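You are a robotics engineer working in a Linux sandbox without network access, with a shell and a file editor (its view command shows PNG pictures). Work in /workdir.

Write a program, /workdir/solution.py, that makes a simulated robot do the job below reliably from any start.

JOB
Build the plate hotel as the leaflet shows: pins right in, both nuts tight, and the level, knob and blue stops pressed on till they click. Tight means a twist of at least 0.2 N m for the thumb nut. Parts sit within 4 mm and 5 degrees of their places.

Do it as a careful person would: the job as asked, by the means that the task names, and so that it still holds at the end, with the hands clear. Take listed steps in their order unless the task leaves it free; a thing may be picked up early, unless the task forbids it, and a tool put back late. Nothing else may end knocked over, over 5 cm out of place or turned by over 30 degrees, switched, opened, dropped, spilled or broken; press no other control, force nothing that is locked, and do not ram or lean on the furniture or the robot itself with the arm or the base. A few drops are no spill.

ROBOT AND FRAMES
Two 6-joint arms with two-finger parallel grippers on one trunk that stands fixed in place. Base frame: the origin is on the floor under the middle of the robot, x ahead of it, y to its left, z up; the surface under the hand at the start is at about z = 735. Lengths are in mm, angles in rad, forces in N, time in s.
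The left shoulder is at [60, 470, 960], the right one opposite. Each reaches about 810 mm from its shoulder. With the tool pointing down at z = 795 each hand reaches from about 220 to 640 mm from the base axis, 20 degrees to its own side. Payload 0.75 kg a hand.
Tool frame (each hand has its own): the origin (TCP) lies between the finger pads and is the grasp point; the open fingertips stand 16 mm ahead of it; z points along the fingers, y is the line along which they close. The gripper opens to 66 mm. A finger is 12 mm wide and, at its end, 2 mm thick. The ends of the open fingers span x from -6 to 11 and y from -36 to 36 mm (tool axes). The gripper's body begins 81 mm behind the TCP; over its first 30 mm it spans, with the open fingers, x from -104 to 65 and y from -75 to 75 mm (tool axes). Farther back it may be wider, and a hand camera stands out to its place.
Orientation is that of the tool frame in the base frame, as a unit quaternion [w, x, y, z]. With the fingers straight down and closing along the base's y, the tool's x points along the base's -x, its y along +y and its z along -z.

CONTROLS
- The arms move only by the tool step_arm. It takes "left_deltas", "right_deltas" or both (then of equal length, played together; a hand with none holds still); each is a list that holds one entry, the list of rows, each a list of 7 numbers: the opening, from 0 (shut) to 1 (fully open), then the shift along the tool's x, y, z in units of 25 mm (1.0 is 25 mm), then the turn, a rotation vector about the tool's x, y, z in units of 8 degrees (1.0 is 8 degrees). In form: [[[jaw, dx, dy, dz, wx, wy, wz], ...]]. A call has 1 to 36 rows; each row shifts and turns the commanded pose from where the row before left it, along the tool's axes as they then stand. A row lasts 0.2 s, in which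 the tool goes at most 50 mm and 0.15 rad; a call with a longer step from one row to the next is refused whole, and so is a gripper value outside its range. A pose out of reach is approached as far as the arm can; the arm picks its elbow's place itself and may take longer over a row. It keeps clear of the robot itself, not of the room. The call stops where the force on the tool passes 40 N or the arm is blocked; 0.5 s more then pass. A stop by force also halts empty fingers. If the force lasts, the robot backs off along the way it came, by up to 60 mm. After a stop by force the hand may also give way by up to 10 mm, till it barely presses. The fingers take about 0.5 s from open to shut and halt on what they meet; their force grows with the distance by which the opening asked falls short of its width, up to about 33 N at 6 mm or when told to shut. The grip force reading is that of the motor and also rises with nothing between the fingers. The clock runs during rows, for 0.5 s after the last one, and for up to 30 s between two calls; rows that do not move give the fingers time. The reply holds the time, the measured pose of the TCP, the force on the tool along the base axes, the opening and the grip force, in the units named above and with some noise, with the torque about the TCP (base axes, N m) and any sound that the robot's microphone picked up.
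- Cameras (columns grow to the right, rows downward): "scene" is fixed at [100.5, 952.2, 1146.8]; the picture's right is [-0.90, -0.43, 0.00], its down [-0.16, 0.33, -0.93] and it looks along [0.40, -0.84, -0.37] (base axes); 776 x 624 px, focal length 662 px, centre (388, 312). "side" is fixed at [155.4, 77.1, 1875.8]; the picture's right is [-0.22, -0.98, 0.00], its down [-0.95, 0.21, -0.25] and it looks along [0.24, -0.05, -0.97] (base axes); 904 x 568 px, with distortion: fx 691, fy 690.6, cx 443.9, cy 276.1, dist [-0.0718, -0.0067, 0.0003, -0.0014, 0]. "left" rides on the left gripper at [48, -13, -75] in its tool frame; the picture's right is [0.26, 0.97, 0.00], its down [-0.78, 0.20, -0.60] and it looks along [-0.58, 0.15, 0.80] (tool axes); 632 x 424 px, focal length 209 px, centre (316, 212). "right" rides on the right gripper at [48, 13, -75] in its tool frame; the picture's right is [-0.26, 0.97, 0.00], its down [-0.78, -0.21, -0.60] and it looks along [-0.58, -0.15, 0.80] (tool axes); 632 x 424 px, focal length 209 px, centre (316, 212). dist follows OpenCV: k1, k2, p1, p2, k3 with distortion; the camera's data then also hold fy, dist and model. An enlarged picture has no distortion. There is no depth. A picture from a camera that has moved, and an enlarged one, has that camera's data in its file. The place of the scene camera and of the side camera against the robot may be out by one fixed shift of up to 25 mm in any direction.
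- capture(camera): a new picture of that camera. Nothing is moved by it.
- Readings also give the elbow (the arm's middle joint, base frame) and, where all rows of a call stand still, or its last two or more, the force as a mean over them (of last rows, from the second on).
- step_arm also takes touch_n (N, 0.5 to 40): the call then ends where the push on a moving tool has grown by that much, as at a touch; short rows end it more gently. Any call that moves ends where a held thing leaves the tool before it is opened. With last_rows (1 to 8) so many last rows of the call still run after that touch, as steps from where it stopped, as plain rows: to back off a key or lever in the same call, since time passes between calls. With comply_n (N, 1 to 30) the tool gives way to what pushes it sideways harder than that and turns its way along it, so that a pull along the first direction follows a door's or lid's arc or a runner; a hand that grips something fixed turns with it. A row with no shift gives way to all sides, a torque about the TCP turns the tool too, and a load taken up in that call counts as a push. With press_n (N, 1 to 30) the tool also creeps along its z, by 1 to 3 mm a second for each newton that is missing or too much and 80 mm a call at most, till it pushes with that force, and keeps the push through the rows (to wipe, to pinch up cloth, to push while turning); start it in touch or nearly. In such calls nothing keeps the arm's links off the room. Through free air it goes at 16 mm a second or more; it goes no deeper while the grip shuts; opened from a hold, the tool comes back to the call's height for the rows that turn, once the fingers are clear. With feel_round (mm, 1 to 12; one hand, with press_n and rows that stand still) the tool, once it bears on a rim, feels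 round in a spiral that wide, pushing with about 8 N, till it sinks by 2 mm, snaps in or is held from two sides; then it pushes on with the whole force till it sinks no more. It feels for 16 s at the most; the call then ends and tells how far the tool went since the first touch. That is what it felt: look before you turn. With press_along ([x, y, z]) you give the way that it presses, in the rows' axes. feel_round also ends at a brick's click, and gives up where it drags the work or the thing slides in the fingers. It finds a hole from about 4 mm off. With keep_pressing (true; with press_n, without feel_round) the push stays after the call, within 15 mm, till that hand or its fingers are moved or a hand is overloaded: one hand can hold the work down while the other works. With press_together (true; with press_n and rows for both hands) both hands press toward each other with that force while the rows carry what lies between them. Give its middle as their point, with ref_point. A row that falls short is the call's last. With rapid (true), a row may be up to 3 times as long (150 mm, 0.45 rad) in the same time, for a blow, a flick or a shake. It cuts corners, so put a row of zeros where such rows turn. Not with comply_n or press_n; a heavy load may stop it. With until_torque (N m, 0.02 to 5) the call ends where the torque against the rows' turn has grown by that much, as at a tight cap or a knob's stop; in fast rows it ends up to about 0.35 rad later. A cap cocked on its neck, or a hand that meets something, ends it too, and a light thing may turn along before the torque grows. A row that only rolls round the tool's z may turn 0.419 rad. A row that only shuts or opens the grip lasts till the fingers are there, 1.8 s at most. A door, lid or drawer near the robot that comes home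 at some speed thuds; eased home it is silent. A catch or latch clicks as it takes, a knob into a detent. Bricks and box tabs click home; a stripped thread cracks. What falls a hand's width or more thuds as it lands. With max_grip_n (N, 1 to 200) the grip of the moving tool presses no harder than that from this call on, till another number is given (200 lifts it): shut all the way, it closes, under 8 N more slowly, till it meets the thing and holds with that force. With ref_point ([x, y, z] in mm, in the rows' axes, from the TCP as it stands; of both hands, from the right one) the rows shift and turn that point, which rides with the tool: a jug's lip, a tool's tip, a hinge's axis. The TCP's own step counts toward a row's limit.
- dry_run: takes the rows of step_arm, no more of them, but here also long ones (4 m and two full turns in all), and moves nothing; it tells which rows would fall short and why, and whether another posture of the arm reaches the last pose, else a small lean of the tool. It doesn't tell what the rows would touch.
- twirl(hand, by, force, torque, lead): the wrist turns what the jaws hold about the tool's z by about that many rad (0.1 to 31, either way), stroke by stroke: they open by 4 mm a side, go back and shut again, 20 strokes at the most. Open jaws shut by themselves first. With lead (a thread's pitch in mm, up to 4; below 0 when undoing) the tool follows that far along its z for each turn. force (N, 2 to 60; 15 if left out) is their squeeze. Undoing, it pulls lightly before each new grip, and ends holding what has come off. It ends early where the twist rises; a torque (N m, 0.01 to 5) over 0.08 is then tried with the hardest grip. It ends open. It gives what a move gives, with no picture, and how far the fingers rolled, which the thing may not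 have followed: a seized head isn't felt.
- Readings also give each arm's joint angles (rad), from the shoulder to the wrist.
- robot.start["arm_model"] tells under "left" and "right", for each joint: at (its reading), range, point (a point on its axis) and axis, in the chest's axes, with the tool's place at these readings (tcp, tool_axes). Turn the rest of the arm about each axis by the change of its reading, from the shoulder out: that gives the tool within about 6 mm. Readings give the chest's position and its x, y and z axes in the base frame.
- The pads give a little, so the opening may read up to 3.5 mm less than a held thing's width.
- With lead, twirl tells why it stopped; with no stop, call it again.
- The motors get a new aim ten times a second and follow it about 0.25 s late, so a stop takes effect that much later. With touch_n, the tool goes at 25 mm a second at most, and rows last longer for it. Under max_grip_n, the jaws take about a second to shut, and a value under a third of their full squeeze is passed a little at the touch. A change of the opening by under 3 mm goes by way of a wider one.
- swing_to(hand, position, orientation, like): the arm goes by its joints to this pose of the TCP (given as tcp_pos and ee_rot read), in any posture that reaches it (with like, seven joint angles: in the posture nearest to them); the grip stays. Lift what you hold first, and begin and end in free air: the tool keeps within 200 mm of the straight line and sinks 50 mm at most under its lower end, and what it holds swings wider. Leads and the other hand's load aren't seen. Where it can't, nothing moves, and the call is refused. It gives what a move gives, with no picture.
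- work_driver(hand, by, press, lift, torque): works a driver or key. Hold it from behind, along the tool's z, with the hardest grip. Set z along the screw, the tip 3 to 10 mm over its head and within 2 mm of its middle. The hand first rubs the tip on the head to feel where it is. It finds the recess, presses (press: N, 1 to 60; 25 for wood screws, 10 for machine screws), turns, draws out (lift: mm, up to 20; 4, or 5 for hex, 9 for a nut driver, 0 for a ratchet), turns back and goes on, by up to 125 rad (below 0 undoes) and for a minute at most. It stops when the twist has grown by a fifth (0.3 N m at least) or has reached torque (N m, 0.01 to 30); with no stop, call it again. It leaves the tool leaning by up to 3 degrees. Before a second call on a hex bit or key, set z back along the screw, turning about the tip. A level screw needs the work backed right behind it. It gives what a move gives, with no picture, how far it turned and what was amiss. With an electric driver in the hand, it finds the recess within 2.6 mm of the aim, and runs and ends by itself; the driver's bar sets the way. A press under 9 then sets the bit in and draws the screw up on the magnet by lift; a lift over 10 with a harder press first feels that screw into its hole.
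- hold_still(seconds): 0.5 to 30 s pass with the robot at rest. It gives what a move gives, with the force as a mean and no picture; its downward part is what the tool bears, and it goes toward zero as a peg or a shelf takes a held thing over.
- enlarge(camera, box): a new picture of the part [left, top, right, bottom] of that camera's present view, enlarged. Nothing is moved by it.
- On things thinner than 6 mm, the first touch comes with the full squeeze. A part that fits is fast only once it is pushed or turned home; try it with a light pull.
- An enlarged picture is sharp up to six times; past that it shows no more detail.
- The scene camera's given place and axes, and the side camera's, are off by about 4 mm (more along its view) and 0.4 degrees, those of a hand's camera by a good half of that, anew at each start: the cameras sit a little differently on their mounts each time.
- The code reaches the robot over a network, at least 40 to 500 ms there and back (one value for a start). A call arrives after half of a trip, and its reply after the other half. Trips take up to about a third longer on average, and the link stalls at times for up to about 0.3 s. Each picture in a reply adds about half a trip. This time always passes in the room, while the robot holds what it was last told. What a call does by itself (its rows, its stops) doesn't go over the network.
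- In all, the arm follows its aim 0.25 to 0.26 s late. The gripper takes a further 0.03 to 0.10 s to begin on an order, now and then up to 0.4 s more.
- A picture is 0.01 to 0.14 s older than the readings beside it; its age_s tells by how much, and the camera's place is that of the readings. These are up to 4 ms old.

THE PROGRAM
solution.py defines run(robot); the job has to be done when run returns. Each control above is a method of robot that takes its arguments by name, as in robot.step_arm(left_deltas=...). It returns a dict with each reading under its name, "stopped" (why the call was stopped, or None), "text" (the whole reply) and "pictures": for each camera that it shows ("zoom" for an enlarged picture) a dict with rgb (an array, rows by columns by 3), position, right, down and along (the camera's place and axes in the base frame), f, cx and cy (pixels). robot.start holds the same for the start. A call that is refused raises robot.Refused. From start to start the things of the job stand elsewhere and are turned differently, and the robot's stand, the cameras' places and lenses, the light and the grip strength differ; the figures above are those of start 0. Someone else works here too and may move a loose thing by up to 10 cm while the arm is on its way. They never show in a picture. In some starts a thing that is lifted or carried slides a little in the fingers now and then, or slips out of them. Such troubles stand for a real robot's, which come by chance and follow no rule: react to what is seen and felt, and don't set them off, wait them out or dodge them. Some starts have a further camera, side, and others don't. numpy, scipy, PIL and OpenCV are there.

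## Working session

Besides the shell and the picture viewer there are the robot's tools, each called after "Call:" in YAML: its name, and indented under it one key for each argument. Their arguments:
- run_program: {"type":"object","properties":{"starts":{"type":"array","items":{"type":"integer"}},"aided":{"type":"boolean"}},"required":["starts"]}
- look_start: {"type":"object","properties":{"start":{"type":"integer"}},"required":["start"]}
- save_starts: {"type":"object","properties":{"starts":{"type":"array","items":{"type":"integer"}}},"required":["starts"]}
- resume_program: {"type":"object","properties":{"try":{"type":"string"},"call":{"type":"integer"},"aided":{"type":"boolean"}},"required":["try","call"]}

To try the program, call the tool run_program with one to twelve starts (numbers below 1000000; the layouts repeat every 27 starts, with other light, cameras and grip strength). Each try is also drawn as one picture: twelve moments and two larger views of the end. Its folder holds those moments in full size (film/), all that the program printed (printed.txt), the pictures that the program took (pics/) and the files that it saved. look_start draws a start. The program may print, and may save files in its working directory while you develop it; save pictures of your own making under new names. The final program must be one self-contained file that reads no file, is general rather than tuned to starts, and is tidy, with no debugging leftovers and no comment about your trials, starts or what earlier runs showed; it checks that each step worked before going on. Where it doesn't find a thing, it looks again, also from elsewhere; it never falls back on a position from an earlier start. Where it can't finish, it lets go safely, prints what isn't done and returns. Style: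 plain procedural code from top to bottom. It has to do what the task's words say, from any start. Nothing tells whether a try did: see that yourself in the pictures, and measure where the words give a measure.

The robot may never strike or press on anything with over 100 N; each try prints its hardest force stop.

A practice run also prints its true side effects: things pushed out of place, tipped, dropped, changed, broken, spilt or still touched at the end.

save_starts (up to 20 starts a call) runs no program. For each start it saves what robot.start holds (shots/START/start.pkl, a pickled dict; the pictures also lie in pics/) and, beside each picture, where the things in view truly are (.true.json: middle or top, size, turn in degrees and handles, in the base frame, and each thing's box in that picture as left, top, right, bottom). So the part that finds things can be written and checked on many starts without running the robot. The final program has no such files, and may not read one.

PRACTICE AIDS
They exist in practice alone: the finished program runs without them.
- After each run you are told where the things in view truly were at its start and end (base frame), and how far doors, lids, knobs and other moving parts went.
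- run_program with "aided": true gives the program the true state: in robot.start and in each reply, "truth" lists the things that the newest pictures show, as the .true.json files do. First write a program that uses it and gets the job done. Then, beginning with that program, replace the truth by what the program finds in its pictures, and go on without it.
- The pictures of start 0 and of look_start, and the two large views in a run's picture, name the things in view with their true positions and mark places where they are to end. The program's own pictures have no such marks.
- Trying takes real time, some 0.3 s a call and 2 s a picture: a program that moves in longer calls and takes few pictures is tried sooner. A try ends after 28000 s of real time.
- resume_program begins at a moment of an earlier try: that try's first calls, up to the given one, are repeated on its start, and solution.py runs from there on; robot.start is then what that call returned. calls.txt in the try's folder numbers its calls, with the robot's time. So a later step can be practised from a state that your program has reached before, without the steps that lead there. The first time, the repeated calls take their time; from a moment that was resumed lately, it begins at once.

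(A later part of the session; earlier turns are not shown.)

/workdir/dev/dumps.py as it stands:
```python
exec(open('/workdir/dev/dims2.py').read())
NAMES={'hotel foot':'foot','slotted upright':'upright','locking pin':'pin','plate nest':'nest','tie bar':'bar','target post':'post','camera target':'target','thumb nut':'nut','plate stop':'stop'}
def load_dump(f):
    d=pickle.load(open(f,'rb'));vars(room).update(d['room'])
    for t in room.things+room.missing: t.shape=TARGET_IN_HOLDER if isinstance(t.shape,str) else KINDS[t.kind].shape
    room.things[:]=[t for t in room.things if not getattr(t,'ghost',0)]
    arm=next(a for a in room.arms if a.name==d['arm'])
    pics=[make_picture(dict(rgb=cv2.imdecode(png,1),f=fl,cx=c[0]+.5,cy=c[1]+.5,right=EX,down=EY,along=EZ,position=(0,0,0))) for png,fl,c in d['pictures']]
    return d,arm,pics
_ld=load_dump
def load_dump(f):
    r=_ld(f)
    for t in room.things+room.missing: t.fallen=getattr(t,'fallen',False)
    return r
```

```bash
cd /workdir; cat src/e_track.py src/f_arm.py
```

```text
# ---------------------------------------------------------------- where everything is
# Arms, cameras and things are nodes of a tree; each has a pose in its parent. One Kalman
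# filter holds the errors of all these poses, six for a node. An arm's are its joint offsets.

room = Record()


def adjoint(T):
    A = np.kron(np.eye(2), T[:3, :3])
    A[:3, 3:] = np.cross(T[:3, 3], T[:3, :3].T).T
    return A


def spread_at(frame, spread):
    """The covariance of a twist whose deviations are given in another frame of the same body."""
    A = adjoint(frame) * spread
    return A @ A.T


def add_node(parent, local, spread, **more):
    count = len(room.cov)
    node = Record(slot=slice(count, count + 6), parent=parent, local=local, basis=np.eye(6), offsets=None)
    vars(node).update(more)
    room.cov = np.pad(room.cov, (0, 6))
    room.cov[node.slot, node.slot] = np.diag(np.square(spread))
    room.nodes.append(node)
    return node


def place(node):
    return node.local if node.parent is None else place(node.parent) @ node.local


def rates(node):
    """How the node's twist, in its own frame, depends on the filter's errors."""
    if node is None:
        return np.zeros((6, len(room.cov)))
    J = adjoint(inv(node.local)) @ rates(node.parent)
    J[:, node.slot] += node.basis
    return J


def relative(node, base):
    """The node's pose as seen from base, and the rates of that pose."""
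    Z = place(node) if base is None else inv(place(base)) @ place(node)
    return Z, rates(node) - adjoint(inv(Z)) @ rates(base)


def correct(H, S, change, cov):
    """Takes in that the quantity with rates H and covariance S changed and now has this covariance."""
    gain = room.cov @ H.T @ inv(S)
    errors = gain @ change
    room.cov = room.cov - gain @ (S - cov) @ gain.T
    room.cov = (room.cov + room.cov.T) / 2
    for node in room.nodes:
        if node.offsets is None:
            node.local = node.local @ twist_pose(errors[node.slot])
        else:
            node.offsets = node.offsets + errors[node.slot]
            node.local = tool_pose(node, node.q + node.offsets)


def measure(node, base, Z, noise):
    """Takes in that the node stands at Z in base, give or take the covariance noise."""
    believed, H = relative(node, base)
    S = H @ room.cov @ H.T + noise
    correct(H, S, twist_of(inv(believed) @ Z), np.zeros((6, 6)))


def loosen(node, noise, kept=1.0):
    """Lets the node's own pose stray by the covariance noise; kept is the share that it remembers."""
    room.cov[node.slot] *= kept
    room.cov[:, node.slot] *= kept
    room.cov[node.slot, node.slot] += noise


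def hand_over(node, parent):
    """From now on the node rides with this parent."""
    local, H = relative(node, parent)
    A = np.eye(len(room.cov))
    A[node.slot] = H
    room.cov = A @ room.cov @ A.T
    node.parent, node.local = parent, local


def add_thing(kind, parent, local, spread=(0,) * 6):
    thing = add_node(parent, local, spread, kind=kind, shape=KINDS[kind].shape, built=False, fast=False,
                     fallen=False, home=None, seat=None)
    room.things.append(thing)
    return thing


def body_of(thing):
    return thing.shape, place(thing)


def centre_of(thing):
    return apply(place(thing), middle_of(thing.shape))


def upright_frame(thing):
    """The frame at the thing's middle that has the room's axes, in the thing's own frame."""
    return pose(place(thing)[:3, :3].T, middle_of(thing.shape))


def things_of(kind, built=False):
    return [t for t in room.things if t.kind == kind and t.built == built]


def rides_on(thing, node):
    return thing is not None and (thing is node or rides_on(thing.parent, node))
# ---------------------------------------------------------------- the arms
# q holds the six joint angles as the motors read them. The soft joints trail their command
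# by a sag and by the friction band, so the command runs that much ahead of the path.

UPPER_ARM, FOREARM, WRIST, BEND, OPEN = 305.85, 300.0, 199.75, 0.19596, 66.0
LOWEST = np.array([-2.9, -1.7, 0.5, -2.9, 0.22, -2.9])
HIGHEST = np.array([2.9, 1.2, 2.9, 2.9, 2.1, 2.9])
STIFFNESS = np.array([72, 240, 210, 30, 130, 9]) * 1e3
WANDER = np.array([1.0, 1.0, 1.0, 2.5, 2.0, 2.5]) / 1e3


def link_poses(arm, q):
    s = arm.side
    upper = pose(rot_z(s * q[0]) @ rot_y(q[1] + BEND), (60, -470 * s, 960))
    fore = upper @ pose(rot_y(q[2] - BEND), (0, 0, UPPER_ARM))
    wrist = fore @ pose(rot_z(s * q[3]) @ rot_y(q[4]) @ rot_z(s * q[5]), (0, 0, FOREARM))
    return upper, fore, wrist @ shift(0, 0, WRIST)


def tool_pose(arm, q):
    return link_poses(arm, q)[2]


def jacobian(arm, q):
    """The tool's twist, in its own frame, for a turn of each joint."""
    upper, fore, tool = [inv(tool_pose(arm, q)) @ T for T in link_poses(arm, q)]
    s = arm.side
    axes = np.array([s * upper[:3, :3] @ rot_y(-q[1] - BEND) @ EZ, upper[:3, 1], fore[:3, 1], s * fore[:3, 2],
                     rot_z(-s * q[5]) @ EY, s * EZ])
    points = np.array([upper[:3, 3], upper[:3, 3], fore[:3, 3]] + [-WRIST * EZ] * 3)
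    return np.c_[np.cross(points, axes), axes].T


def joints_for(arm, T):
    """The motor angles that truly bring the tool to T, or None."""
    s, T = arm.side, inv(place(arm.parent)) @ T @ inv(arm.tool.local)
    wrist = T[:3, 3] - WRIST * T[:3, 2] - (60, -470 * s, 960)
    fold = (wrist @ wrist - UPPER_ARM ** 2 - FOREARM ** 2) / (2 * UPPER_ARM * FOREARM)
    if abs(fold) > 1:
        return None
    heading, elbow = np.arctan2(wrist[1], wrist[0]), np.arccos(fold)
    pitch = np.arctan2(norm(wrist[:2]), wrist[2]) - np.arctan2(FOREARM * sin(elbow), UPPER_ARM + FOREARM * fold)
    M = (rot_z(heading) @ rot_y(pitch + elbow)).T @ T[:3, :3]
    q = np.array([s * heading, pitch - BEND, elbow + BEND, s * np.arctan2(M[1, 2], M[0, 2]),
                  np.arccos(np.clip(M[2, 2], -1, 1)), s * np.arctan2(M[2, 1], -M[2, 0])]) - arm.offsets
    return q if (q > LOWEST).all() and (q < HIGHEST).all() else None


def true_pose(arm, q):
    return place(arm.parent) @ tool_pose(arm, q + arm.offsets) @ arm.tool.local


def set_joints(arm, q):
    """Takes in new motor angles. What the offsets do not explain fades as the arm moves."""
    step = twist_of(inv(tool_pose(arm, arm.q)) @ tool_pose(arm, q))
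    kept = np.exp(-norm(step[:3]) / 200 - norm(step[3:]) / 0.8)
    arm.q, arm.basis, arm.local = q, jacobian(arm, q + arm.offsets), tool_pose(arm, q + arm.offsets)
    arm.tool.local = blend(np.eye(4), arm.tool.local, kept)
    noise = (arm.basis * WANDER ** 2) @ arm.basis.T + np.diag([0.2] * 3 + [0] * 3)
    loosen(arm.tool, (1 - kept ** 2) * noise, kept)


def read_joints(arm, reply):
    """The joint readings, refined by the finer reading of the tool's position."""
    q = np.delete(reply[arm.name + "_joint angles"], 2)
    miss = apply(inv(tool_pose(arm, q)), reply[arm.name + "_tcp_pos"])
    J = jacobian(arm, q)[:3]
    return q + J.T @ np.linalg.solve(J @ J.T + 100 * np.eye(3), miss)


def listen(reply):
    room.heard += reply["text"].partition("heard:")[2].partition("\n")[0]
    return reply


def take_reply(reply):
    for arm in room.arms:
        if arm.name + "_tcp_pos" in reply:
            set_joints(arm, read_joints(arm, reply))
            arm.width = float(reply[arm.name + "_grip_width"])
    return listen(reply)


def sag_and_band(q):
    """By how much the command has to lead the joints to bear the arm's weight, and to overcome friction."""
    load = 8.1 * sin(q[1] + BEND) + 4.8 * sin(q[1] + q[2])
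    return np.array([[0, -2.3 * load, -7.5, 0, 0, 0], [1.9, 4 + abs(load), 5, 3, 2, 2.5]]) / 1e3


def stand_easy(arm):
    """Takes it that the command just bears the arm where it is."""
    arm.goal, arm.strain, arm.aim = arm.q, np.zeros(6), arm.q + sag_and_band(arm.q)[0]


def add_arm(name, stand, start):
    base = add_node(stand, np.eye(4), [1.5, 1.5, 1.5, 0.002, 0.002, 0.002])
    arm = add_node(base, np.eye(4), [0.015, 0.02, 0.025, 0.05, 0.06, 0.06], name=name, offsets=np.zeros(6),
                   side=-1 if name == "left" else 1, width=OPEN, jaw=OPEN)
    arm.q = read_joints(arm, start)
    stand_easy(arm)
    arm.tool = add_node(arm, np.eye(4), [0.8, 0.8, 0.5, 0.003, 0.003, 0.003])
    arm.mount = inv(tool_pose(arm, arm.q)) @ make_picture(start["pictures"][name]).pose
    arm.camera = add_node(arm.tool, arm.mount, [2.5, 2.5, 2.5, 0.005, 0.005, 0.005])
    set_joints(arm, arm.q)
    return arm


def steps_between(arm, a, b, length, angle):
    """Joint angles from a (left out) to b, in steps that move the tool no more than that."""
    count = 1
    while True:
        path = [a + (b - a) * k / count for k in range(count + 1)]
        poses = [tool_pose(arm, q) for q in path]
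        moves = np.array([twist_of(inv(A) @ B) for A, B in zip(poses, poses[1:])])
        excess = max(norm(moves[:, :3], axis=1).max() / length, norm(moves[:, 3:], axis=1).max() / angle)
        if excess <= 1:
            return path[1:]
        count = int(count * excess) + 1


def play(moves, **options):
    """Plays pairs of an arm and its commanded joint angles. Returns False if the robot stopped the move."""
    for first in range(0, len(moves[0][1]), 36):
        rows, before = {}, [arm.aim for arm in room.arms]
        for arm, aims in moves:
            for q in aims[first:first + 36]:
                step = twist_of(inv(tool_pose(arm, arm.aim)) @ tool_pose(arm, q))
                row = [float(v) for v in (arm.jaw / OPEN, *step[:3] / 25, *step[3:] / radians(8))]
                rows.setdefault(arm.name + "_deltas", [[]])[0].append(row)
                arm.aim = q
        try:
            reply = take_reply(room.robot.step_arm(**rows, **options))
        except room.robot.Refused:
            room.arms[0].aim, room.arms[1].aim = before
            return False
        if reply["stopped"] or "out of reach" in reply["text"]:
            for arm, _ in moves:
                stand_easy(arm)
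            return False
    return True


def command(arm, aims, **options):
    return play([(arm, [q for a, b in zip([arm.aim] + aims, aims) for q in steps_between(arm, a, b, 48, 0.147)])],
                **options)


def aims_for(arm, path):
    """The commanded joint angles that take the arm along the path."""
    aims = []
    for q in path:
        moving = np.abs(q - arm.goal) > 4e-4
        arm.goal, arm.strain = np.where(moving, q, arm.goal), np.where(moving, np.sign(q - arm.goal), arm.strain)
        sag, band = sag_and_band(arm.goal)
        aims.append(arm.goal + sag + band * arm.strain)
    return aims + aims[-1:]


def bear_on(arm, path, **options):
    """Commands the path of joint angles, even if something holds the tool back."""
    return command(arm, aims_for(arm, path), **options)


def follow(arm, path):
    """Moves through free air along the path of joint angles."""
    sag, band = sag_and_band(arm.q)
    arm.goal, arm.strain = arm.q, np.clip((arm.aim - arm.q - sag) / band, -1, 1)
    done = bear_on(arm, path)
    sag, band = sag_and_band(arm.q)
    arm.goal, arm.aim = arm.q, arm.q + sag + band * arm.strain
    return done


def slackened(arm, aims):
    """The aims, and after a pause one without the lead against friction: so nothing creeps on between calls."""
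    arm.strain = np.zeros(6)
    return aims + aims[-1:] * 2 + [arm.goal + sag_and_band(arm.goal)[0]]


def shove(arm, path):
    """Pushes along the path of joint angles, if there is one, as far as the tool will go."""
    command(arm, slackened(arm, aims_for(arm, path or [arm.q])))


def press(arm, wrench):
    """Pushes with this force and torque (N and N mm, in the tool's frame) from where the tool is."""
    spring = jacobian(arm, arm.q).T @ wrench / STIFFNESS
    sag, band = sag_and_band(arm.q)
    arm.goal = arm.q + spring
    aim = arm.goal + sag + band * np.tanh(spring / band)
    command(arm, slackened(arm, [arm.aim + (aim - arm.aim) * share for share in (1 / 3, 2 / 3, 1, 1)]))


def relax(arm):
    """Takes all push off the tool, which stays where it is."""
    command(arm, [arm.q + sag_and_band(arm.q)[0]] * 2)
    arm.goal, arm.strain = arm.q, np.zeros(6)


def set_jaw(arm, width, rows=1):
    arm.jaw = float(np.clip(width, 0, OPEN))
    command(arm, [arm.aim] * rows)
```

```bash
cd /workdir; cat dev/harness.py | cut -c1-220; cat dev/x_tip.py; cat dev/t_fall.py | cut -c1-200
```

```text
# ================= development harness
import pickle as _pk, time as _time, os as _os, re as _re, sys as _sys
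np.set_printoptions(precision=2,suppress=True,linewidth=250)
class _Bot:
    def __init__(s,r,n=0): s.r=r;s.n=n;s.start=r.start;s.Refused=r.Refused;s.t=0;s.last=None
    def __getattr__(s,k):
        f=getattr(s.r,k)
        def g(**kw):
            if k=='step_arm': _maybe_drop(kw)
            o=f(**kw);s.truth=o.get('truth') or vars(s).get('truth');s.n+=1;s.t=o.get('clock',s.t)
            if k not in('capture','enlarge'):
                s.last=o
                extra=[l for l in o['text'].split('\n') if l.strip() and not _re.match(r'(clock|left_|right_|chest|stops so far|(left|right) joints allow)',l)]
                if o.get('stopped') or extra: LOG('   reply',[e.replace('; the commanded pose is now the measured one','')[:90] for e in extra] or o.get('stopped'))
            return o
        return g
_drop={};_rs=np.random.RandomState(int(_time.time()*1e3)%2**31)
def _maybe_drop(kw):
    """Opens the fingers for a moment at a random row of a carry, to practise what follows a drop."""
    fr=_sys._getframe(2);names=[]
    while fr: names.append(fr.f_code.co_name);fr=fr.f_back
    if not _drop.get('armed') or not ('carry' in names or ('take' in names and 'grasp' not in names and _rs.rand()<0.12)): return
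    for arm in room.arms:
        rows=kw.get(arm.name+'_deltas',[[]])[0]
        if len(rows)>4 and load_of(arm):
            k=_rs.randint(2,len(rows)-1) if 'carry' in names else len(rows)-2
            for r in rows[k:k+2]: r[0]=min(1,(arm.width+7)/OPEN)
            del rows[k+3:]
            rows+=[[0.,0,0,0,0,0,0]]*min(3,36-len(rows));_drop.clear();_drop['done']=arm;LOG('TEST DROP',load_of(arm)[0].kind,'row',k,'in',[n for n in names if n in('carry','take')])
_tr0=take_reply
def take_reply(reply):
    if _drop.pop('done',None): reply['stopped']='test drop'
    return _tr0(reply)
def SHOT(tag,arm,pictures,**more):
    import copy
    shapes=[(t,t.shape) for t in room.things+room.missing]
    for t,_ in shapes: t.shape='T' if t.shape is TARGET_IN_HOLDER else None
    _os.makedirs('dumps',exist_ok=True)
    _pk.dump(dict(room={k:v for k,v in vars(room).items() if k!='robot'},arm=arm.name,truth=vars(room.robot).get('truth'),pictures=[(cv2.imencode('.png',p.rgb)[1],p.f,p.centre) for p in pictures],**more),open(f'dumps/{ro
    for t,s in shapes: t.shape=s
_logf=None;_depth=[0];_ims=[]
def LOG(*a):
    global _logf
    if _logf is None: _logf=open('log.txt','a')
    print(f'[{room.robot.n} {room.robot.t:.0f}]',' '*_depth[0],*a,file=_logf,flush=True)
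def CK(tag=''):
    d={k:v for k,v in vars(room).items() if k!='robot'}
    _pk.dump(d,open(f'ck_{room.robot.n}.pkl','wb'));LOG('CHECKPOINT',room.robot.n,tag)
def _wrap(name,pre=None,post=None):
    f=globals().get(name)
    if f is None: return
    def g(*a,**k):
        c=pre(*a,**k) if pre else None
        _depth[0]+=1
        try: r=f(*a,**k)
        finally: _depth[0]-=1
        if post: post(r,c,*a,**k)
        return r
    globals()[name]=g
def _draw(arm,p,things):
    im=(255*(p.rgb/255.)**0.75).astype(np.uint8).copy();c=place(arm.camera)
    for t in things:
        T=inv(c)@place(t);S=edges_in_view([p],[(t.shape,np.eye(4))],T,blockers_for(arm,t,c),7)
        if len(S):
            w=edge_equations([p],S,T,1)[2]
            for u,ww in zip(project(p,apply(T,S[:,:3])),w): cv2.circle(im,(int(u[0]*8),int(u[1]*8)),7,(0,255,0) if ww>0.4 else (255,0,0),-1,cv2.LINE_AA,3)
    return im
_seen={}
def _post_fu(r,c,arm,pictures,thing,*a,**k):
    Z=inv(c)@relative(thing,arm.camera)[0];m=middle_of(thing.shape)
    f=_lastfits[-3:]
    LOG('see',thing.kind,r,'moved',(place(thing)[:3,:3]@(apply(Z,m)-m)).round(1),round(np.degrees(norm(turn_vector(Z))),1),'n',f[0].count,' '.join(f'{x.match:.2f}/{x.score:.0f}/{x.surprise:.0f}' for x in f));_lastfits.cl
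    n=room.robot.n
    if _seen.get('n')!=n: _seen.update(n=n,things=[])
    _seen['things'].append(thing)
    if thing.kind in DUMP:
        _os.makedirs('obs',exist_ok=True);p=pictures[-1]
        _pk.dump((cv2.imencode('.png',p.rgb)[1],p.f,p.centre,relative(thing,arm.camera)[0],[(next((k for k in KINDS if KINDS[k].shape is s),-1 if s is FINGERS[-1] else 1 if s is FINGERS[1] else None),T,m) for s,T,m in bl
    if OVERLAYS:
        _os.makedirs('ov',exist_ok=True)
        cv2.imwrite(f'ov/{n:04d}.jpg',np.hstack([_draw(arm,p,_seen['things']) for p in pictures])[...,::-1],[1,88])
_lastfits=[]
def _showplan(plan):
    f=lambda o:f"lean {np.degrees(lean_of(o.poses[0])):.0f} az {np.degrees(np.arctan2(o.poses[0][1,2],o.poses[0][0,2])):.0f} cam {'low' if o.poses[0][2,0]<0 else 'top'} c {o.cost:.1f}+{o.total-o.cost:.1f}"
    return f"{plan.part.kind}@{centre_of(plan.part)[:2].round()} {plan.arm.name} -> {seat_pose(plan.seat)[:3,3].round()} | pick {f(plan.pick)} | put {f(plan.put)} | total {plan.total:.1f}"
_cur={}
def _off():
    p=_cur.get('plan')
    return (f'off {offset_of(p).round(1)} rot {np.degrees(turn_vector(inv(seat_pose(p.seat)@p.put.symmetry)@place(p.part)@p.pick.symmetry)).round(1)} w {p.arm.width:.1f} F {np.array(room.robot.last[p.arm.name+"_force"]).
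def _post_follow(r,c,arm,path):
    a,b=true_pose(arm,path[-1]),place(arm.tool)
    LOG('follow',arm.name[0],'' if r else 'STOPPED',len(path),'miss',(b[:3,3]-a[:3,3]).round(1),_off())
    _pk.dump((arm.name,c,path,arm.q,arm.strain,room.robot.last[arm.name+'_force'],room.robot.last[arm.name+'_moment'],room.robot.t,[t.kind for t in load_of(arm)]),open('moves.pkl','ab'))
def instrument():
    _wrap('fit_thing',None,lambda r,c,*a,**k:_lastfits.append(r))
    _wrap('follow_up',lambda arm,p,t,*a,**k:relative(t,arm.camera)[0],_post_fu)
    _wrap('plan_next',lambda *a:(CK(a[0][0].kind),_time.process_time())[1],lambda r,c,*a:(LOG('PLAN',r and _showplan(r),f'{_time.process_time()-c:.1f}s'),_cur.update(plan=r)))
    _wrap('move_part',lambda p:(p.seat.parent is None and 'put_aside' in [_sys._getframe(k).f_code.co_name for k in(2,3)] and (CK('aside'),LOG('PLAN ASIDE',_showplan(p))),_cur.update(plan=p)))
    _wrap('haul',lambda f,h:(CK('haul'),LOG('HAUL from',place(f)[:2,3].round(),np.degrees(yaw_of(place(f))).round(),[(x.point[:2].round(),len(x.path)-2,np.degrees(lean_of(x.grip)).round()) for x in h])),lambda r,c,f,h:LO
    _wrap('play',None,lambda r,c,m,**k:len(m)>1 and LOG('play',r,[(np.array(room.robot.last[a.name+'_force']).round(),(place(a.tool)[:3,3]-true_pose(a,a.goal)[:3,3]).round(),a.width) for a,_ in m]))
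    _wrap('plan_stroke',lambda n:CK('screw'),lambda r,c,n:LOG('STROKE',r.arm.name,len(r.turns),np.degrees(lean_of(r.grip))))
    _wrap('press_in_again',lambda p:(CK('again'),_cur.update(plan=getattr(p,'plan',None))))
    _wrap('follow',lambda arm,p:(arm.q,arm.aim-arm.q),_post_follow)
    for n in ('bear_on','shove','press','relax','set_jaw'): _wrap(n,None,lambda r,c,arm,*a,n=n,**k:_sys._getframe(2).f_code.co_name in('follow','relax') or LOG(n,r,f'w {arm.width:.1f}',_off()))
    for n in ('take','grasp','carry','insert','push_home','look_for','look_again','survey','screw_down','height_of_nut','give_up','press_in_again','is_done','release'): _wrap(n,None,lambda r,c,*a,n=n,**k:LOG(n.upper(),r)
    for n in ('travel','glide'): _wrap(n,None,lambda r,c,*a,n=n,**k:r or LOG(n,'FAILED'))
    _wrap('make_sure',None,lambda r,c,arm,t:t.fallen and LOG('MAKE_SURE',t.kind,r))
    _wrap('search_round',lambda arm,t,p:LOG('SEARCH_ROUND',t.kind,np.round(p)),lambda r,c,arm,t,p:LOG('SEARCH_ROUND done',t in room.things))
    _wrap('find_in_view',lambda arm,p,t,near=WHOLE_TABLE:t.fallen and SHOT('find_'+t.kind,arm,p,near=near),
          lambda r,c,arm,p,t,*a:(t.fallen or (r and a and a[0]!=WHOLE_TABLE)) and LOG('FOUND' if r else 'not found',t.kind,*([centre_of(t).round(),'up',(place(t)@inv(KINDS[t.kind].rest))[2,:3].round(1),'yaw',round(np.deg
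    _wrap('study',None,lambda r,c,*a:LOG('study missing',[t.kind for t in room.missing]))
_s0=steps;UPTO=99
def steps():
    for k,s in enumerate(_s0()):
        if k>=UPTO: return
        yield s
_run0=run
def run(robot):
    import traceback
    instrument();bot=_Bot(robot)
    try:
        if RESUME:
            vars(room).update(_pk.load(open(RESUME,'rb')));bot.n=int(_re.findall(r'ck_(\d+)',RESUME)[0]);room.robot=bot
            for a in room.arms:
                if not hasattr(a,'goal'):
                    sg,bd=sag_and_band(a.q);a.strain=np.clip((a.lead-np.array([0, -15.5, -7, 0, 0, 0]) / 1e3)/a.band,-1,1);a.goal=a.q;a.aim=a.q+sg+bd*a.strain
            for t in room.things+room.missing:
                t.shape=TARGET_IN_HOLDER if t.kind=='target' and len(t.shape.corners)>1 else KINDS[t.kind].shape
            q0=[a.q for a in room.arms];take_reply(robot.start)
            for a,q in zip(room.arms,q0):
                if np.abs(a.q-q).max()>0.012: LOG('RESUME DIFFERS',a.name,a.q-q);stand_easy(a)
            EXPERIMENT()
        else:
            room.robot=bot;_run0(bot)
    except SystemExit: pass
    except Exception: print(traceback.format_exc()[-900:])
    CK('end');print('calls',bot.n,'t',round(bot.t),'built',sum(t.built for t in room.things))
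EXPERIMENT=lambda:build()
DUMP=();RESUME=None;OVERLAYS=True
OVERLAYS=False;UPTO=1
_build=build;_wtl=ways_to_lay;_take=take
def take(plan):
    r=_take(plan)
    if r and plan.part.kind=='upright' and plan.seat.parent is not None and not _drop.get('moved'):
        _drop['moved']=1;foot=plan.seat.parent;d=_rs.uniform(0,6.28)
        foot.local=shift(55*cos(d),55*sin(d),0)@foot.local;foot.site=place(foot);LOG('TEST DROP foot belief moved',d)
    return r
def build():
    global ways_to_lay
    bar=things_of('bar')[0];foot=things_of('foot')[0];foot.site=place(foot)
    for tilt,rest in ((85,0),(115,1)):
        for k in range(2):
            rest_=KINDS['bar'].falls[rest]
            ways_to_lay=lambda part:[(laid_down(part.shape,rot_x(radians(tilt))),rest_)]
            bar.fallen=True
            r=put_aside(bar,lambda t:False);ways_to_lay=_wtl
            LOG('TEST DROP tipped',tilt,r)
            if not r and tilt==85: put_aside(bar,lambda t:False)
            if r or tilt>85: break
        if tilt==85 and _rs.rand()<0.6: continue
        arm=_cur['plan'].arm
        if bar in room.things: lose(bar)
        search_round(arm,bar,centre_of(bar));look_for(['bar'])
        for _ in range(5):
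            if bar in room.things and is_upright(bar): break
            look_for(['bar'])
            if not advance([bar],[make_seat("bar", foot, (0, 75.8, 199.2), 23, 5)]): break
        print('bar',tilt,bar in room.things,place(bar)[2,:3].round(2),room.robot.n)
        break
    _build()
exec(open('/workdir/dev/dumps.py').read())
c=pickle.load(open('data/cases.pkl','rb'))
kinds=sys.argv[1].split(',');only=[int(a) for a in sys.argv[2:]]
INV={v:k for k,v in NAMES.items()}
for k in kinds:
    ims=[];labels=[]
    for i,case in enumerate(c[k]):
        if only and i not in only: continue
        for vi,f in enumerate(case['files']):
            d,arm,pics=load_dump(f);room.verbose=bool(only)
            thing=[t for t in room.missing if t.kind==k][-1]
            # things dropped earlier in that run stay missing; take them from the truth if listed
            t0=time.time()
            for t in sorted(room.things, key=lambda t: -norm(t.shape.hi)):
                if t.kind in KIT and t.kind != "leaflet": observe(arm, pics, t, 0.65)
            thing.fallen=True
            ok=find_in_view(arm,pics,thing,(*case['at'][:2],220))
            msg=f'{k} {i}.{vi} at {case["at"].round()} {time.time()-t0:.1f}s '
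            tr=[t for t in case['truth'] if t['name']==INV.get(k)]
            if ok:
                T=place(thing);m=centre_of(thing);ax=1 if k=='pin' else 2
                msg+=f'FOUND {m.round()} tilt {np.degrees(np.arccos(T[2,ax])):.0f}'
                if tr:
                    t=min(tr,key=lambda t:norm(m-t['centre']));msg+=f' | err {(m-t["centre"]).round()} true tilt {t["tilt"]}'
                p=max(pics,key=lambda p:-norm(project(p,apply(inv(place(arm.camera)),m))-p.size/2))
                Z=relative(thing,arm.camera)[0];im=draw([p],[([(thing.shape,np.eye(4))],Z,blockers_for(arm,thing,place(arm.camera)))],s=2)
                u=project(p,apply(Z,middle_of(thing.shape)))*2;r=max(60,norm(thing.shape.hi-thing.shape.lo)*p.f/Z[2,3]*1.3)
                im=cv2.getRectSubPix(im,(int(2*r),int(2*r)),tuple(u));ims.append(im);labels.append(f'{i}.{vi} t{np.degrees(np.arccos(T[2,ax])):.0f}')
            else:
                t=case['true']
                msg+='-- '+(f'true {t["centre"]} tilt {t["tilt"]} inview {[bool(in_picture(p,apply(inv(place(arm.camera)),t["centre"]))) for p in pics]}' if t else '')
            print(msg,flush=True)
    if ims: mont(ims,f'v/fall_{k}.png',cols=8,w=220,labels=labels)
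```

```bash
cd /workdir; cat dev/sub.py; cat dev/ck.py; cat dev/dumps.py; cat src/d_fit.py
```

```text
def sub(f,a,b,n=1):
    f='/workdir/'+(f if '/' in f else 'src/'+f+'.py')
    s=open(f).read(); assert a in s,(f,a); open(f,'w').write(s.replace(a,b) if n==0 else s.replace(a,b,n))
def redef(f,name,new):
    import re
    f='/workdir/'+(f if '/' in f else 'src/'+f+'.py')
    s=open(f).read(); m=re.search(r'^def '+name+r'\(.*?(?=^\n\n(?:\S)|\Z)',s,re.S|re.M); assert m,(f,name)
    open(f,'w').write(s[:m.start()]+(new.strip('\n')+'\n' if new else '')+s[m.end()+(0 if new else 2):])
exec(open('/workdir/dev/load.py').read())
def load_ck(f):
    vars(room).update(pickle.load(open('/workdir/runs/'+f,'rb')))
    for t in room.things+room.missing: t.shape=TARGET_IN_HOLDER if t.kind=='target' and len(t.shape.corners)>1 else KINDS[t.kind].shape
def show(plan):
    f=lambda o:f"lean {np.degrees(lean_of(o.poses[0])):.0f} az {np.degrees(np.arctan2(o.poses[0][1,2],o.poses[0][0,2])):.0f} cam {'low' if o.poses[0][2,0]<0 else 'top'} c {o.cost:.1f}+{o.total-o.cost:.1f}"
    return f"{plan.part.kind} w{plan.width} {plan.arm.name} | pick {f(plan.pick)} | "+(f"put {f(plan.put)} | " if hasattr(plan,'put') else '')+f"total {plan.total:.1f}"
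exec(open('/workdir/dev/dims2.py').read())
NAMES={'hotel foot':'foot','slotted upright':'upright','locking pin':'pin','plate nest':'nest','tie bar':'bar','target post':'post','camera target':'target','thumb nut':'nut','plate stop':'stop'}
def load_dump(f):
    d=pickle.load(open(f,'rb'));vars(room).update(d['room'])
    for t in room.things+room.missing: t.shape=TARGET_IN_HOLDER if isinstance(t.shape,str) else KINDS[t.kind].shape
    room.things[:]=[t for t in room.things if not getattr(t,'ghost',0)]
    arm=next(a for a in room.arms if a.name==d['arm'])
    pics=[make_picture(dict(rgb=cv2.imdecode(png,1),f=fl,cx=c[0]+.5,cy=c[1]+.5,right=EX,down=EY,along=EZ,position=(0,0,0))) for png,fl,c in d['pictures']]
    return d,arm,pics
_ld=load_dump
def load_dump(f):
    r=_ld(f)
    for t in room.things+room.missing: t.fallen=getattr(t,'fallen',False)
    return r
# ---------------------------------------------------------------- fitting shapes to pictures
# Poses here are in the camera's frame: x right, y down, z along the view.

def make_picture(raw):
    rgb = np.asarray(raw["rgb"])[..., :3]
    tone = np.log(cv2.GaussianBlur(rgb.astype(np.float32), (0, 0), 0.7) + 25)
    return Record(rgb=rgb, tone=tone, f=float(raw["f"]), size=np.array(rgb.shape[1::-1]),
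                  centre=np.array([raw["cx"], raw["cy"]]) - 0.5,
                  pose=pose(Rotation.from_matrix(np.array([raw["right"], raw["down"], raw["along"]]).T)
                            .as_matrix(), raw["position"]))


def project(picture, points):
    return points[..., :2] / np.maximum(points[..., 2:], 1e-3) * picture.f + picture.centre


def in_picture(picture, points, margin=4):
    uv = project(picture, points)
    return (points[..., 2] > 20) & (uv > margin).all(-1) & (uv < picture.size - 1 - margin).all(-1)


def read_pixels(image, uv):
    flat = uv.reshape(len(uv), -1, 2).astype(np.float32)
    found = cv2.remap(image, flat, None, cv2.INTER_LINEAR, borderMode=cv2.BORDER_REPLICATE)
    return found.reshape(uv.shape[:-1] + image.shape[2:])


def unhidden(points, blockers):
    """Which camera-frame points no blocker (shape, pose, margin) hides."""
    free = np.ones(len(points), bool)
    for shape, T, margin in blockers:
        back = inv(T)
        eye, local = back[:3, 3], apply(back, points)
        rate = np.where(np.abs(local - eye) < 1e-6, 1e-6, local - eye)
        t = np.sort([(shape.lo - 2 * margin - eye) / rate, (shape.hi + 2 * margin - eye) / rate], axis=0)
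        near = free & (np.maximum(t[0].max(1), 0) < np.minimum(t[1].min(1), 1))
        if near.any():
            free[near] = ~sight_blocked(shape, eye, local[near], margin).any(1)
    return free


def edges_in_view(pictures, bodies, T, blockers, spacing=3.5):
    """The visible edge samples of bodies [(shape, pose in T's frame)].

    Rows of [point, tangent, sort, index of the sharpest picture of it]. The sort is 1 for
    an outline, 2 for a hole or a printed line and else 0.
    """
    rows = []
    for i, (shape, B) in enumerate(bodies):
        eye = inv(T @ B)[:3, 3]
        S = facing_edges(shape, eye)
        X = apply(T @ B, S[:, :3])
        which, scale = np.full(len(S), -1), np.zeros(len(S))
        for k in np.argsort([p.f for p in pictures]):
            seen = in_picture(pictures[k], X)
            which[seen], scale[seen] = k, pictures[k].f / X[seen, 2]
        keep = np.arange(len(S)) * 0.618034 % 1 < 2 * scale / spacing
        if keep.any():
            S, X, which = S[keep], X[keep], which[keep]
            own = sight_blocked(shape, eye, S[:, :3])
            keep = ~(own & (S[:, 12:13] != np.arange(own.shape[1]))).any(1)
            others = [(s, T @ C, -0.2) for j, (s, C) in enumerate(bodies) if j != i]
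            keep[keep] = unhidden(X[keep], list(blockers) + others)
            sort = np.where(S[:, 12] < own.shape[1], S[:, 13], 2)
            rows.append(np.c_[apply(B, S[:, :3]), S[:, 3:6] @ B[:3, :3].T, sort, which][keep])
    return np.vstack(rows + [np.zeros((0, 8))])


def edge_geometry(picture, S, T):
    """Pixel, normal and the normal's rate of change with a twist of T, for each sample."""
    X, D = apply(T, S[:, :3]), S[:, 3:6] @ T[:3, :3].T
    tangent = D[:, :2] - X[:, :2] * D[:, 2:] / X[:, 2:]
    usable = norm(tangent, axis=1) > 0.25
    normal = unit(tangent) @ [[0, 1], [-1, 0]]
    slope = np.c_[normal, -(normal * X[:, :2]).sum(1) / X[:, 2]] * picture.f / X[:, 2:] @ T[:3, :3]
    return project(picture, X), normal, np.c_[slope, np.cross(S[:, :3], slope)], usable


def edge_peaks(picture, uv, normal, reach):
    """Where along each normal the picture has an edge, and how distinct it is (0 to 1)."""
    across = np.arange(-reach - 2, reach + 3.0)
    tangent = normal @ [[0, 1], [-1, 0]]
    grid = (uv[:, None, None] + across[None, :, None, None] * normal[:, None, None]
            + np.array([-1.5, 0, 1.5])[None, None, :, None] * tangent[:, None, None])
    tone = read_pixels(picture.tone, grid)
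    mean = tone.mean(2)
    step = norm(mean[:, 2:] - mean[:, :-2], axis=2) / 2
    skew = norm(tone[:, 1:-1, 2] - tone[:, 1:-1, 0], axis=2) / 3
    left, mid, right = step[:, :-2], step[:, 1:-1], step[:, 2:]
    peak = (mid >= left) & (mid > right) & (skew[:, 1:-1] < 0.5 * mid + 0.004)
    offset = across[2:-2] + 0.5 * (left - right) / np.minimum(left - 2 * mid + right, -1e-6) * peak
    strength = np.maximum(mid - 0.015, 0)
    return offset, peak * strength / (strength + 0.06)


def edge_equations(pictures, S, T, width):
    """Soft matches of the samples to picture edges about width pixels off."""
    J, miss, weight = np.zeros((len(S), 6)), np.zeros(len(S)), np.zeros(len(S))
    usable = np.zeros(len(S), bool)
    for k, picture in enumerate(pictures):
        mine = S[:, 7] == k
        if mine.any():
            uv, normal, J[mine], usable[mine] = edge_geometry(picture, S[mine], T)
            offset, strength = edge_peaks(picture, uv, normal, int(2.5 * width + 1))
            belief = strength * np.exp(-0.5 * (offset / width) ** 2)
            total = belief.sum(1)
            miss[mine] = (belief * offset).sum(1) / (total + 1e-9)
            weight[mine] = total / (total + 0.25) * usable[mine]
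    return J, miss, weight, usable


def slide_to_fit(picture, shape, T, blockers, spread):
    """T slid to where most of the shape's edges meet the picture's.

    It slides along its own axes, and along the twist by which the covariance spread moves it most.
    """
    S = edges_in_view([picture], [(shape, np.eye(4))], T, blockers, 2.5)
    S = S[::len(S) // 150 + 1]
    if len(S) < 8:
        return T
    J = edge_geometry(picture, S, T)[2]
    rates, twists = np.linalg.eig(spread @ J.T @ J / len(S))
    loosest = twists[:, rates.real.argmax()].real
    loosest = loosest / np.percentile(np.abs(J @ loosest), 80)
    moves = [shift(axis * d) for axis in np.eye(3) for d in np.arange(-12, 12, 0.6)]
    moves += [screw_pose(loosest * d) for d in np.arange(-45, 45, 1.2)]
    rows = np.vstack([np.c_[apply(M, S[:, :3]), S[:, 3:6] @ M[:3, :3].T, S[:, 6:]] for M in moves])
    return T @ moves[edge_equations([picture], rows, T, 1)[2].reshape(len(moves), -1).sum(1).argmax()]


def fit_pose(pictures, bodies, T, spread, blockers=(), widths=(6, 4, 3, 2, 1.4, 1), prior=None):
    """Moves T so that the bodies' edges meet those in the pictures.

    spread gives the prior's deviations for a twist of T (or its covariance). Returns the
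    pose, its covariance, the count of outline samples, the share of them that was matched (in all,
    and in the weakest direction), a score for the edges found, and a proof that also counts
    those not found against it.
    """
    prior = T if prior is None else prior
    spread = np.asarray(spread, float)
    belief = inv(spread if spread.ndim == 2 else np.diag(spread ** 2))
    result = Record(pose=T, cov=inv(belief), match=0.0, weakest=0.0, count=0, score=0.0, proof=0.0)
    for stage, width in enumerate(widths):
        if stage % 2 == 0:
            S = edges_in_view(pictures, bodies, T, blockers)
            if len(S) < 8:
                return result
        for _ in range(3):
            J, miss, weight, usable = edge_equations(pictures, S, T, width)
            w = weight / (1.5 * max(width, 1)) ** 2
            info = (J.T * w) @ J + belief
            step = np.linalg.solve(info, J.T @ (w * miss) - belief @ twist_of(inv(prior) @ T))
            T = T @ twist_pose(step)
            if np.abs(J @ step).mean() < 0.05 * width:
                break
    outline = usable & (S[:, 6] == 1)
    normals = unit(J[outline, :3] @ T[:2, :3].T)
    shares = np.linalg.eigvals(inv(normals.T @ normals + np.eye(2)) @ (normals.T * (weight[outline] > 0.4)) @ normals)
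    return Record(pose=T, cov=inv(info), count=int(outline.sum()), score=float(weight.sum()), weakest=shares.real.min(),
                  proof=float(weight.sum() - 0.25 * (usable & (S[:, 6] > 0)).sum()),
                  match=float((weight[outline] > 0.4).mean()) if outline.any() else 0.0)
```

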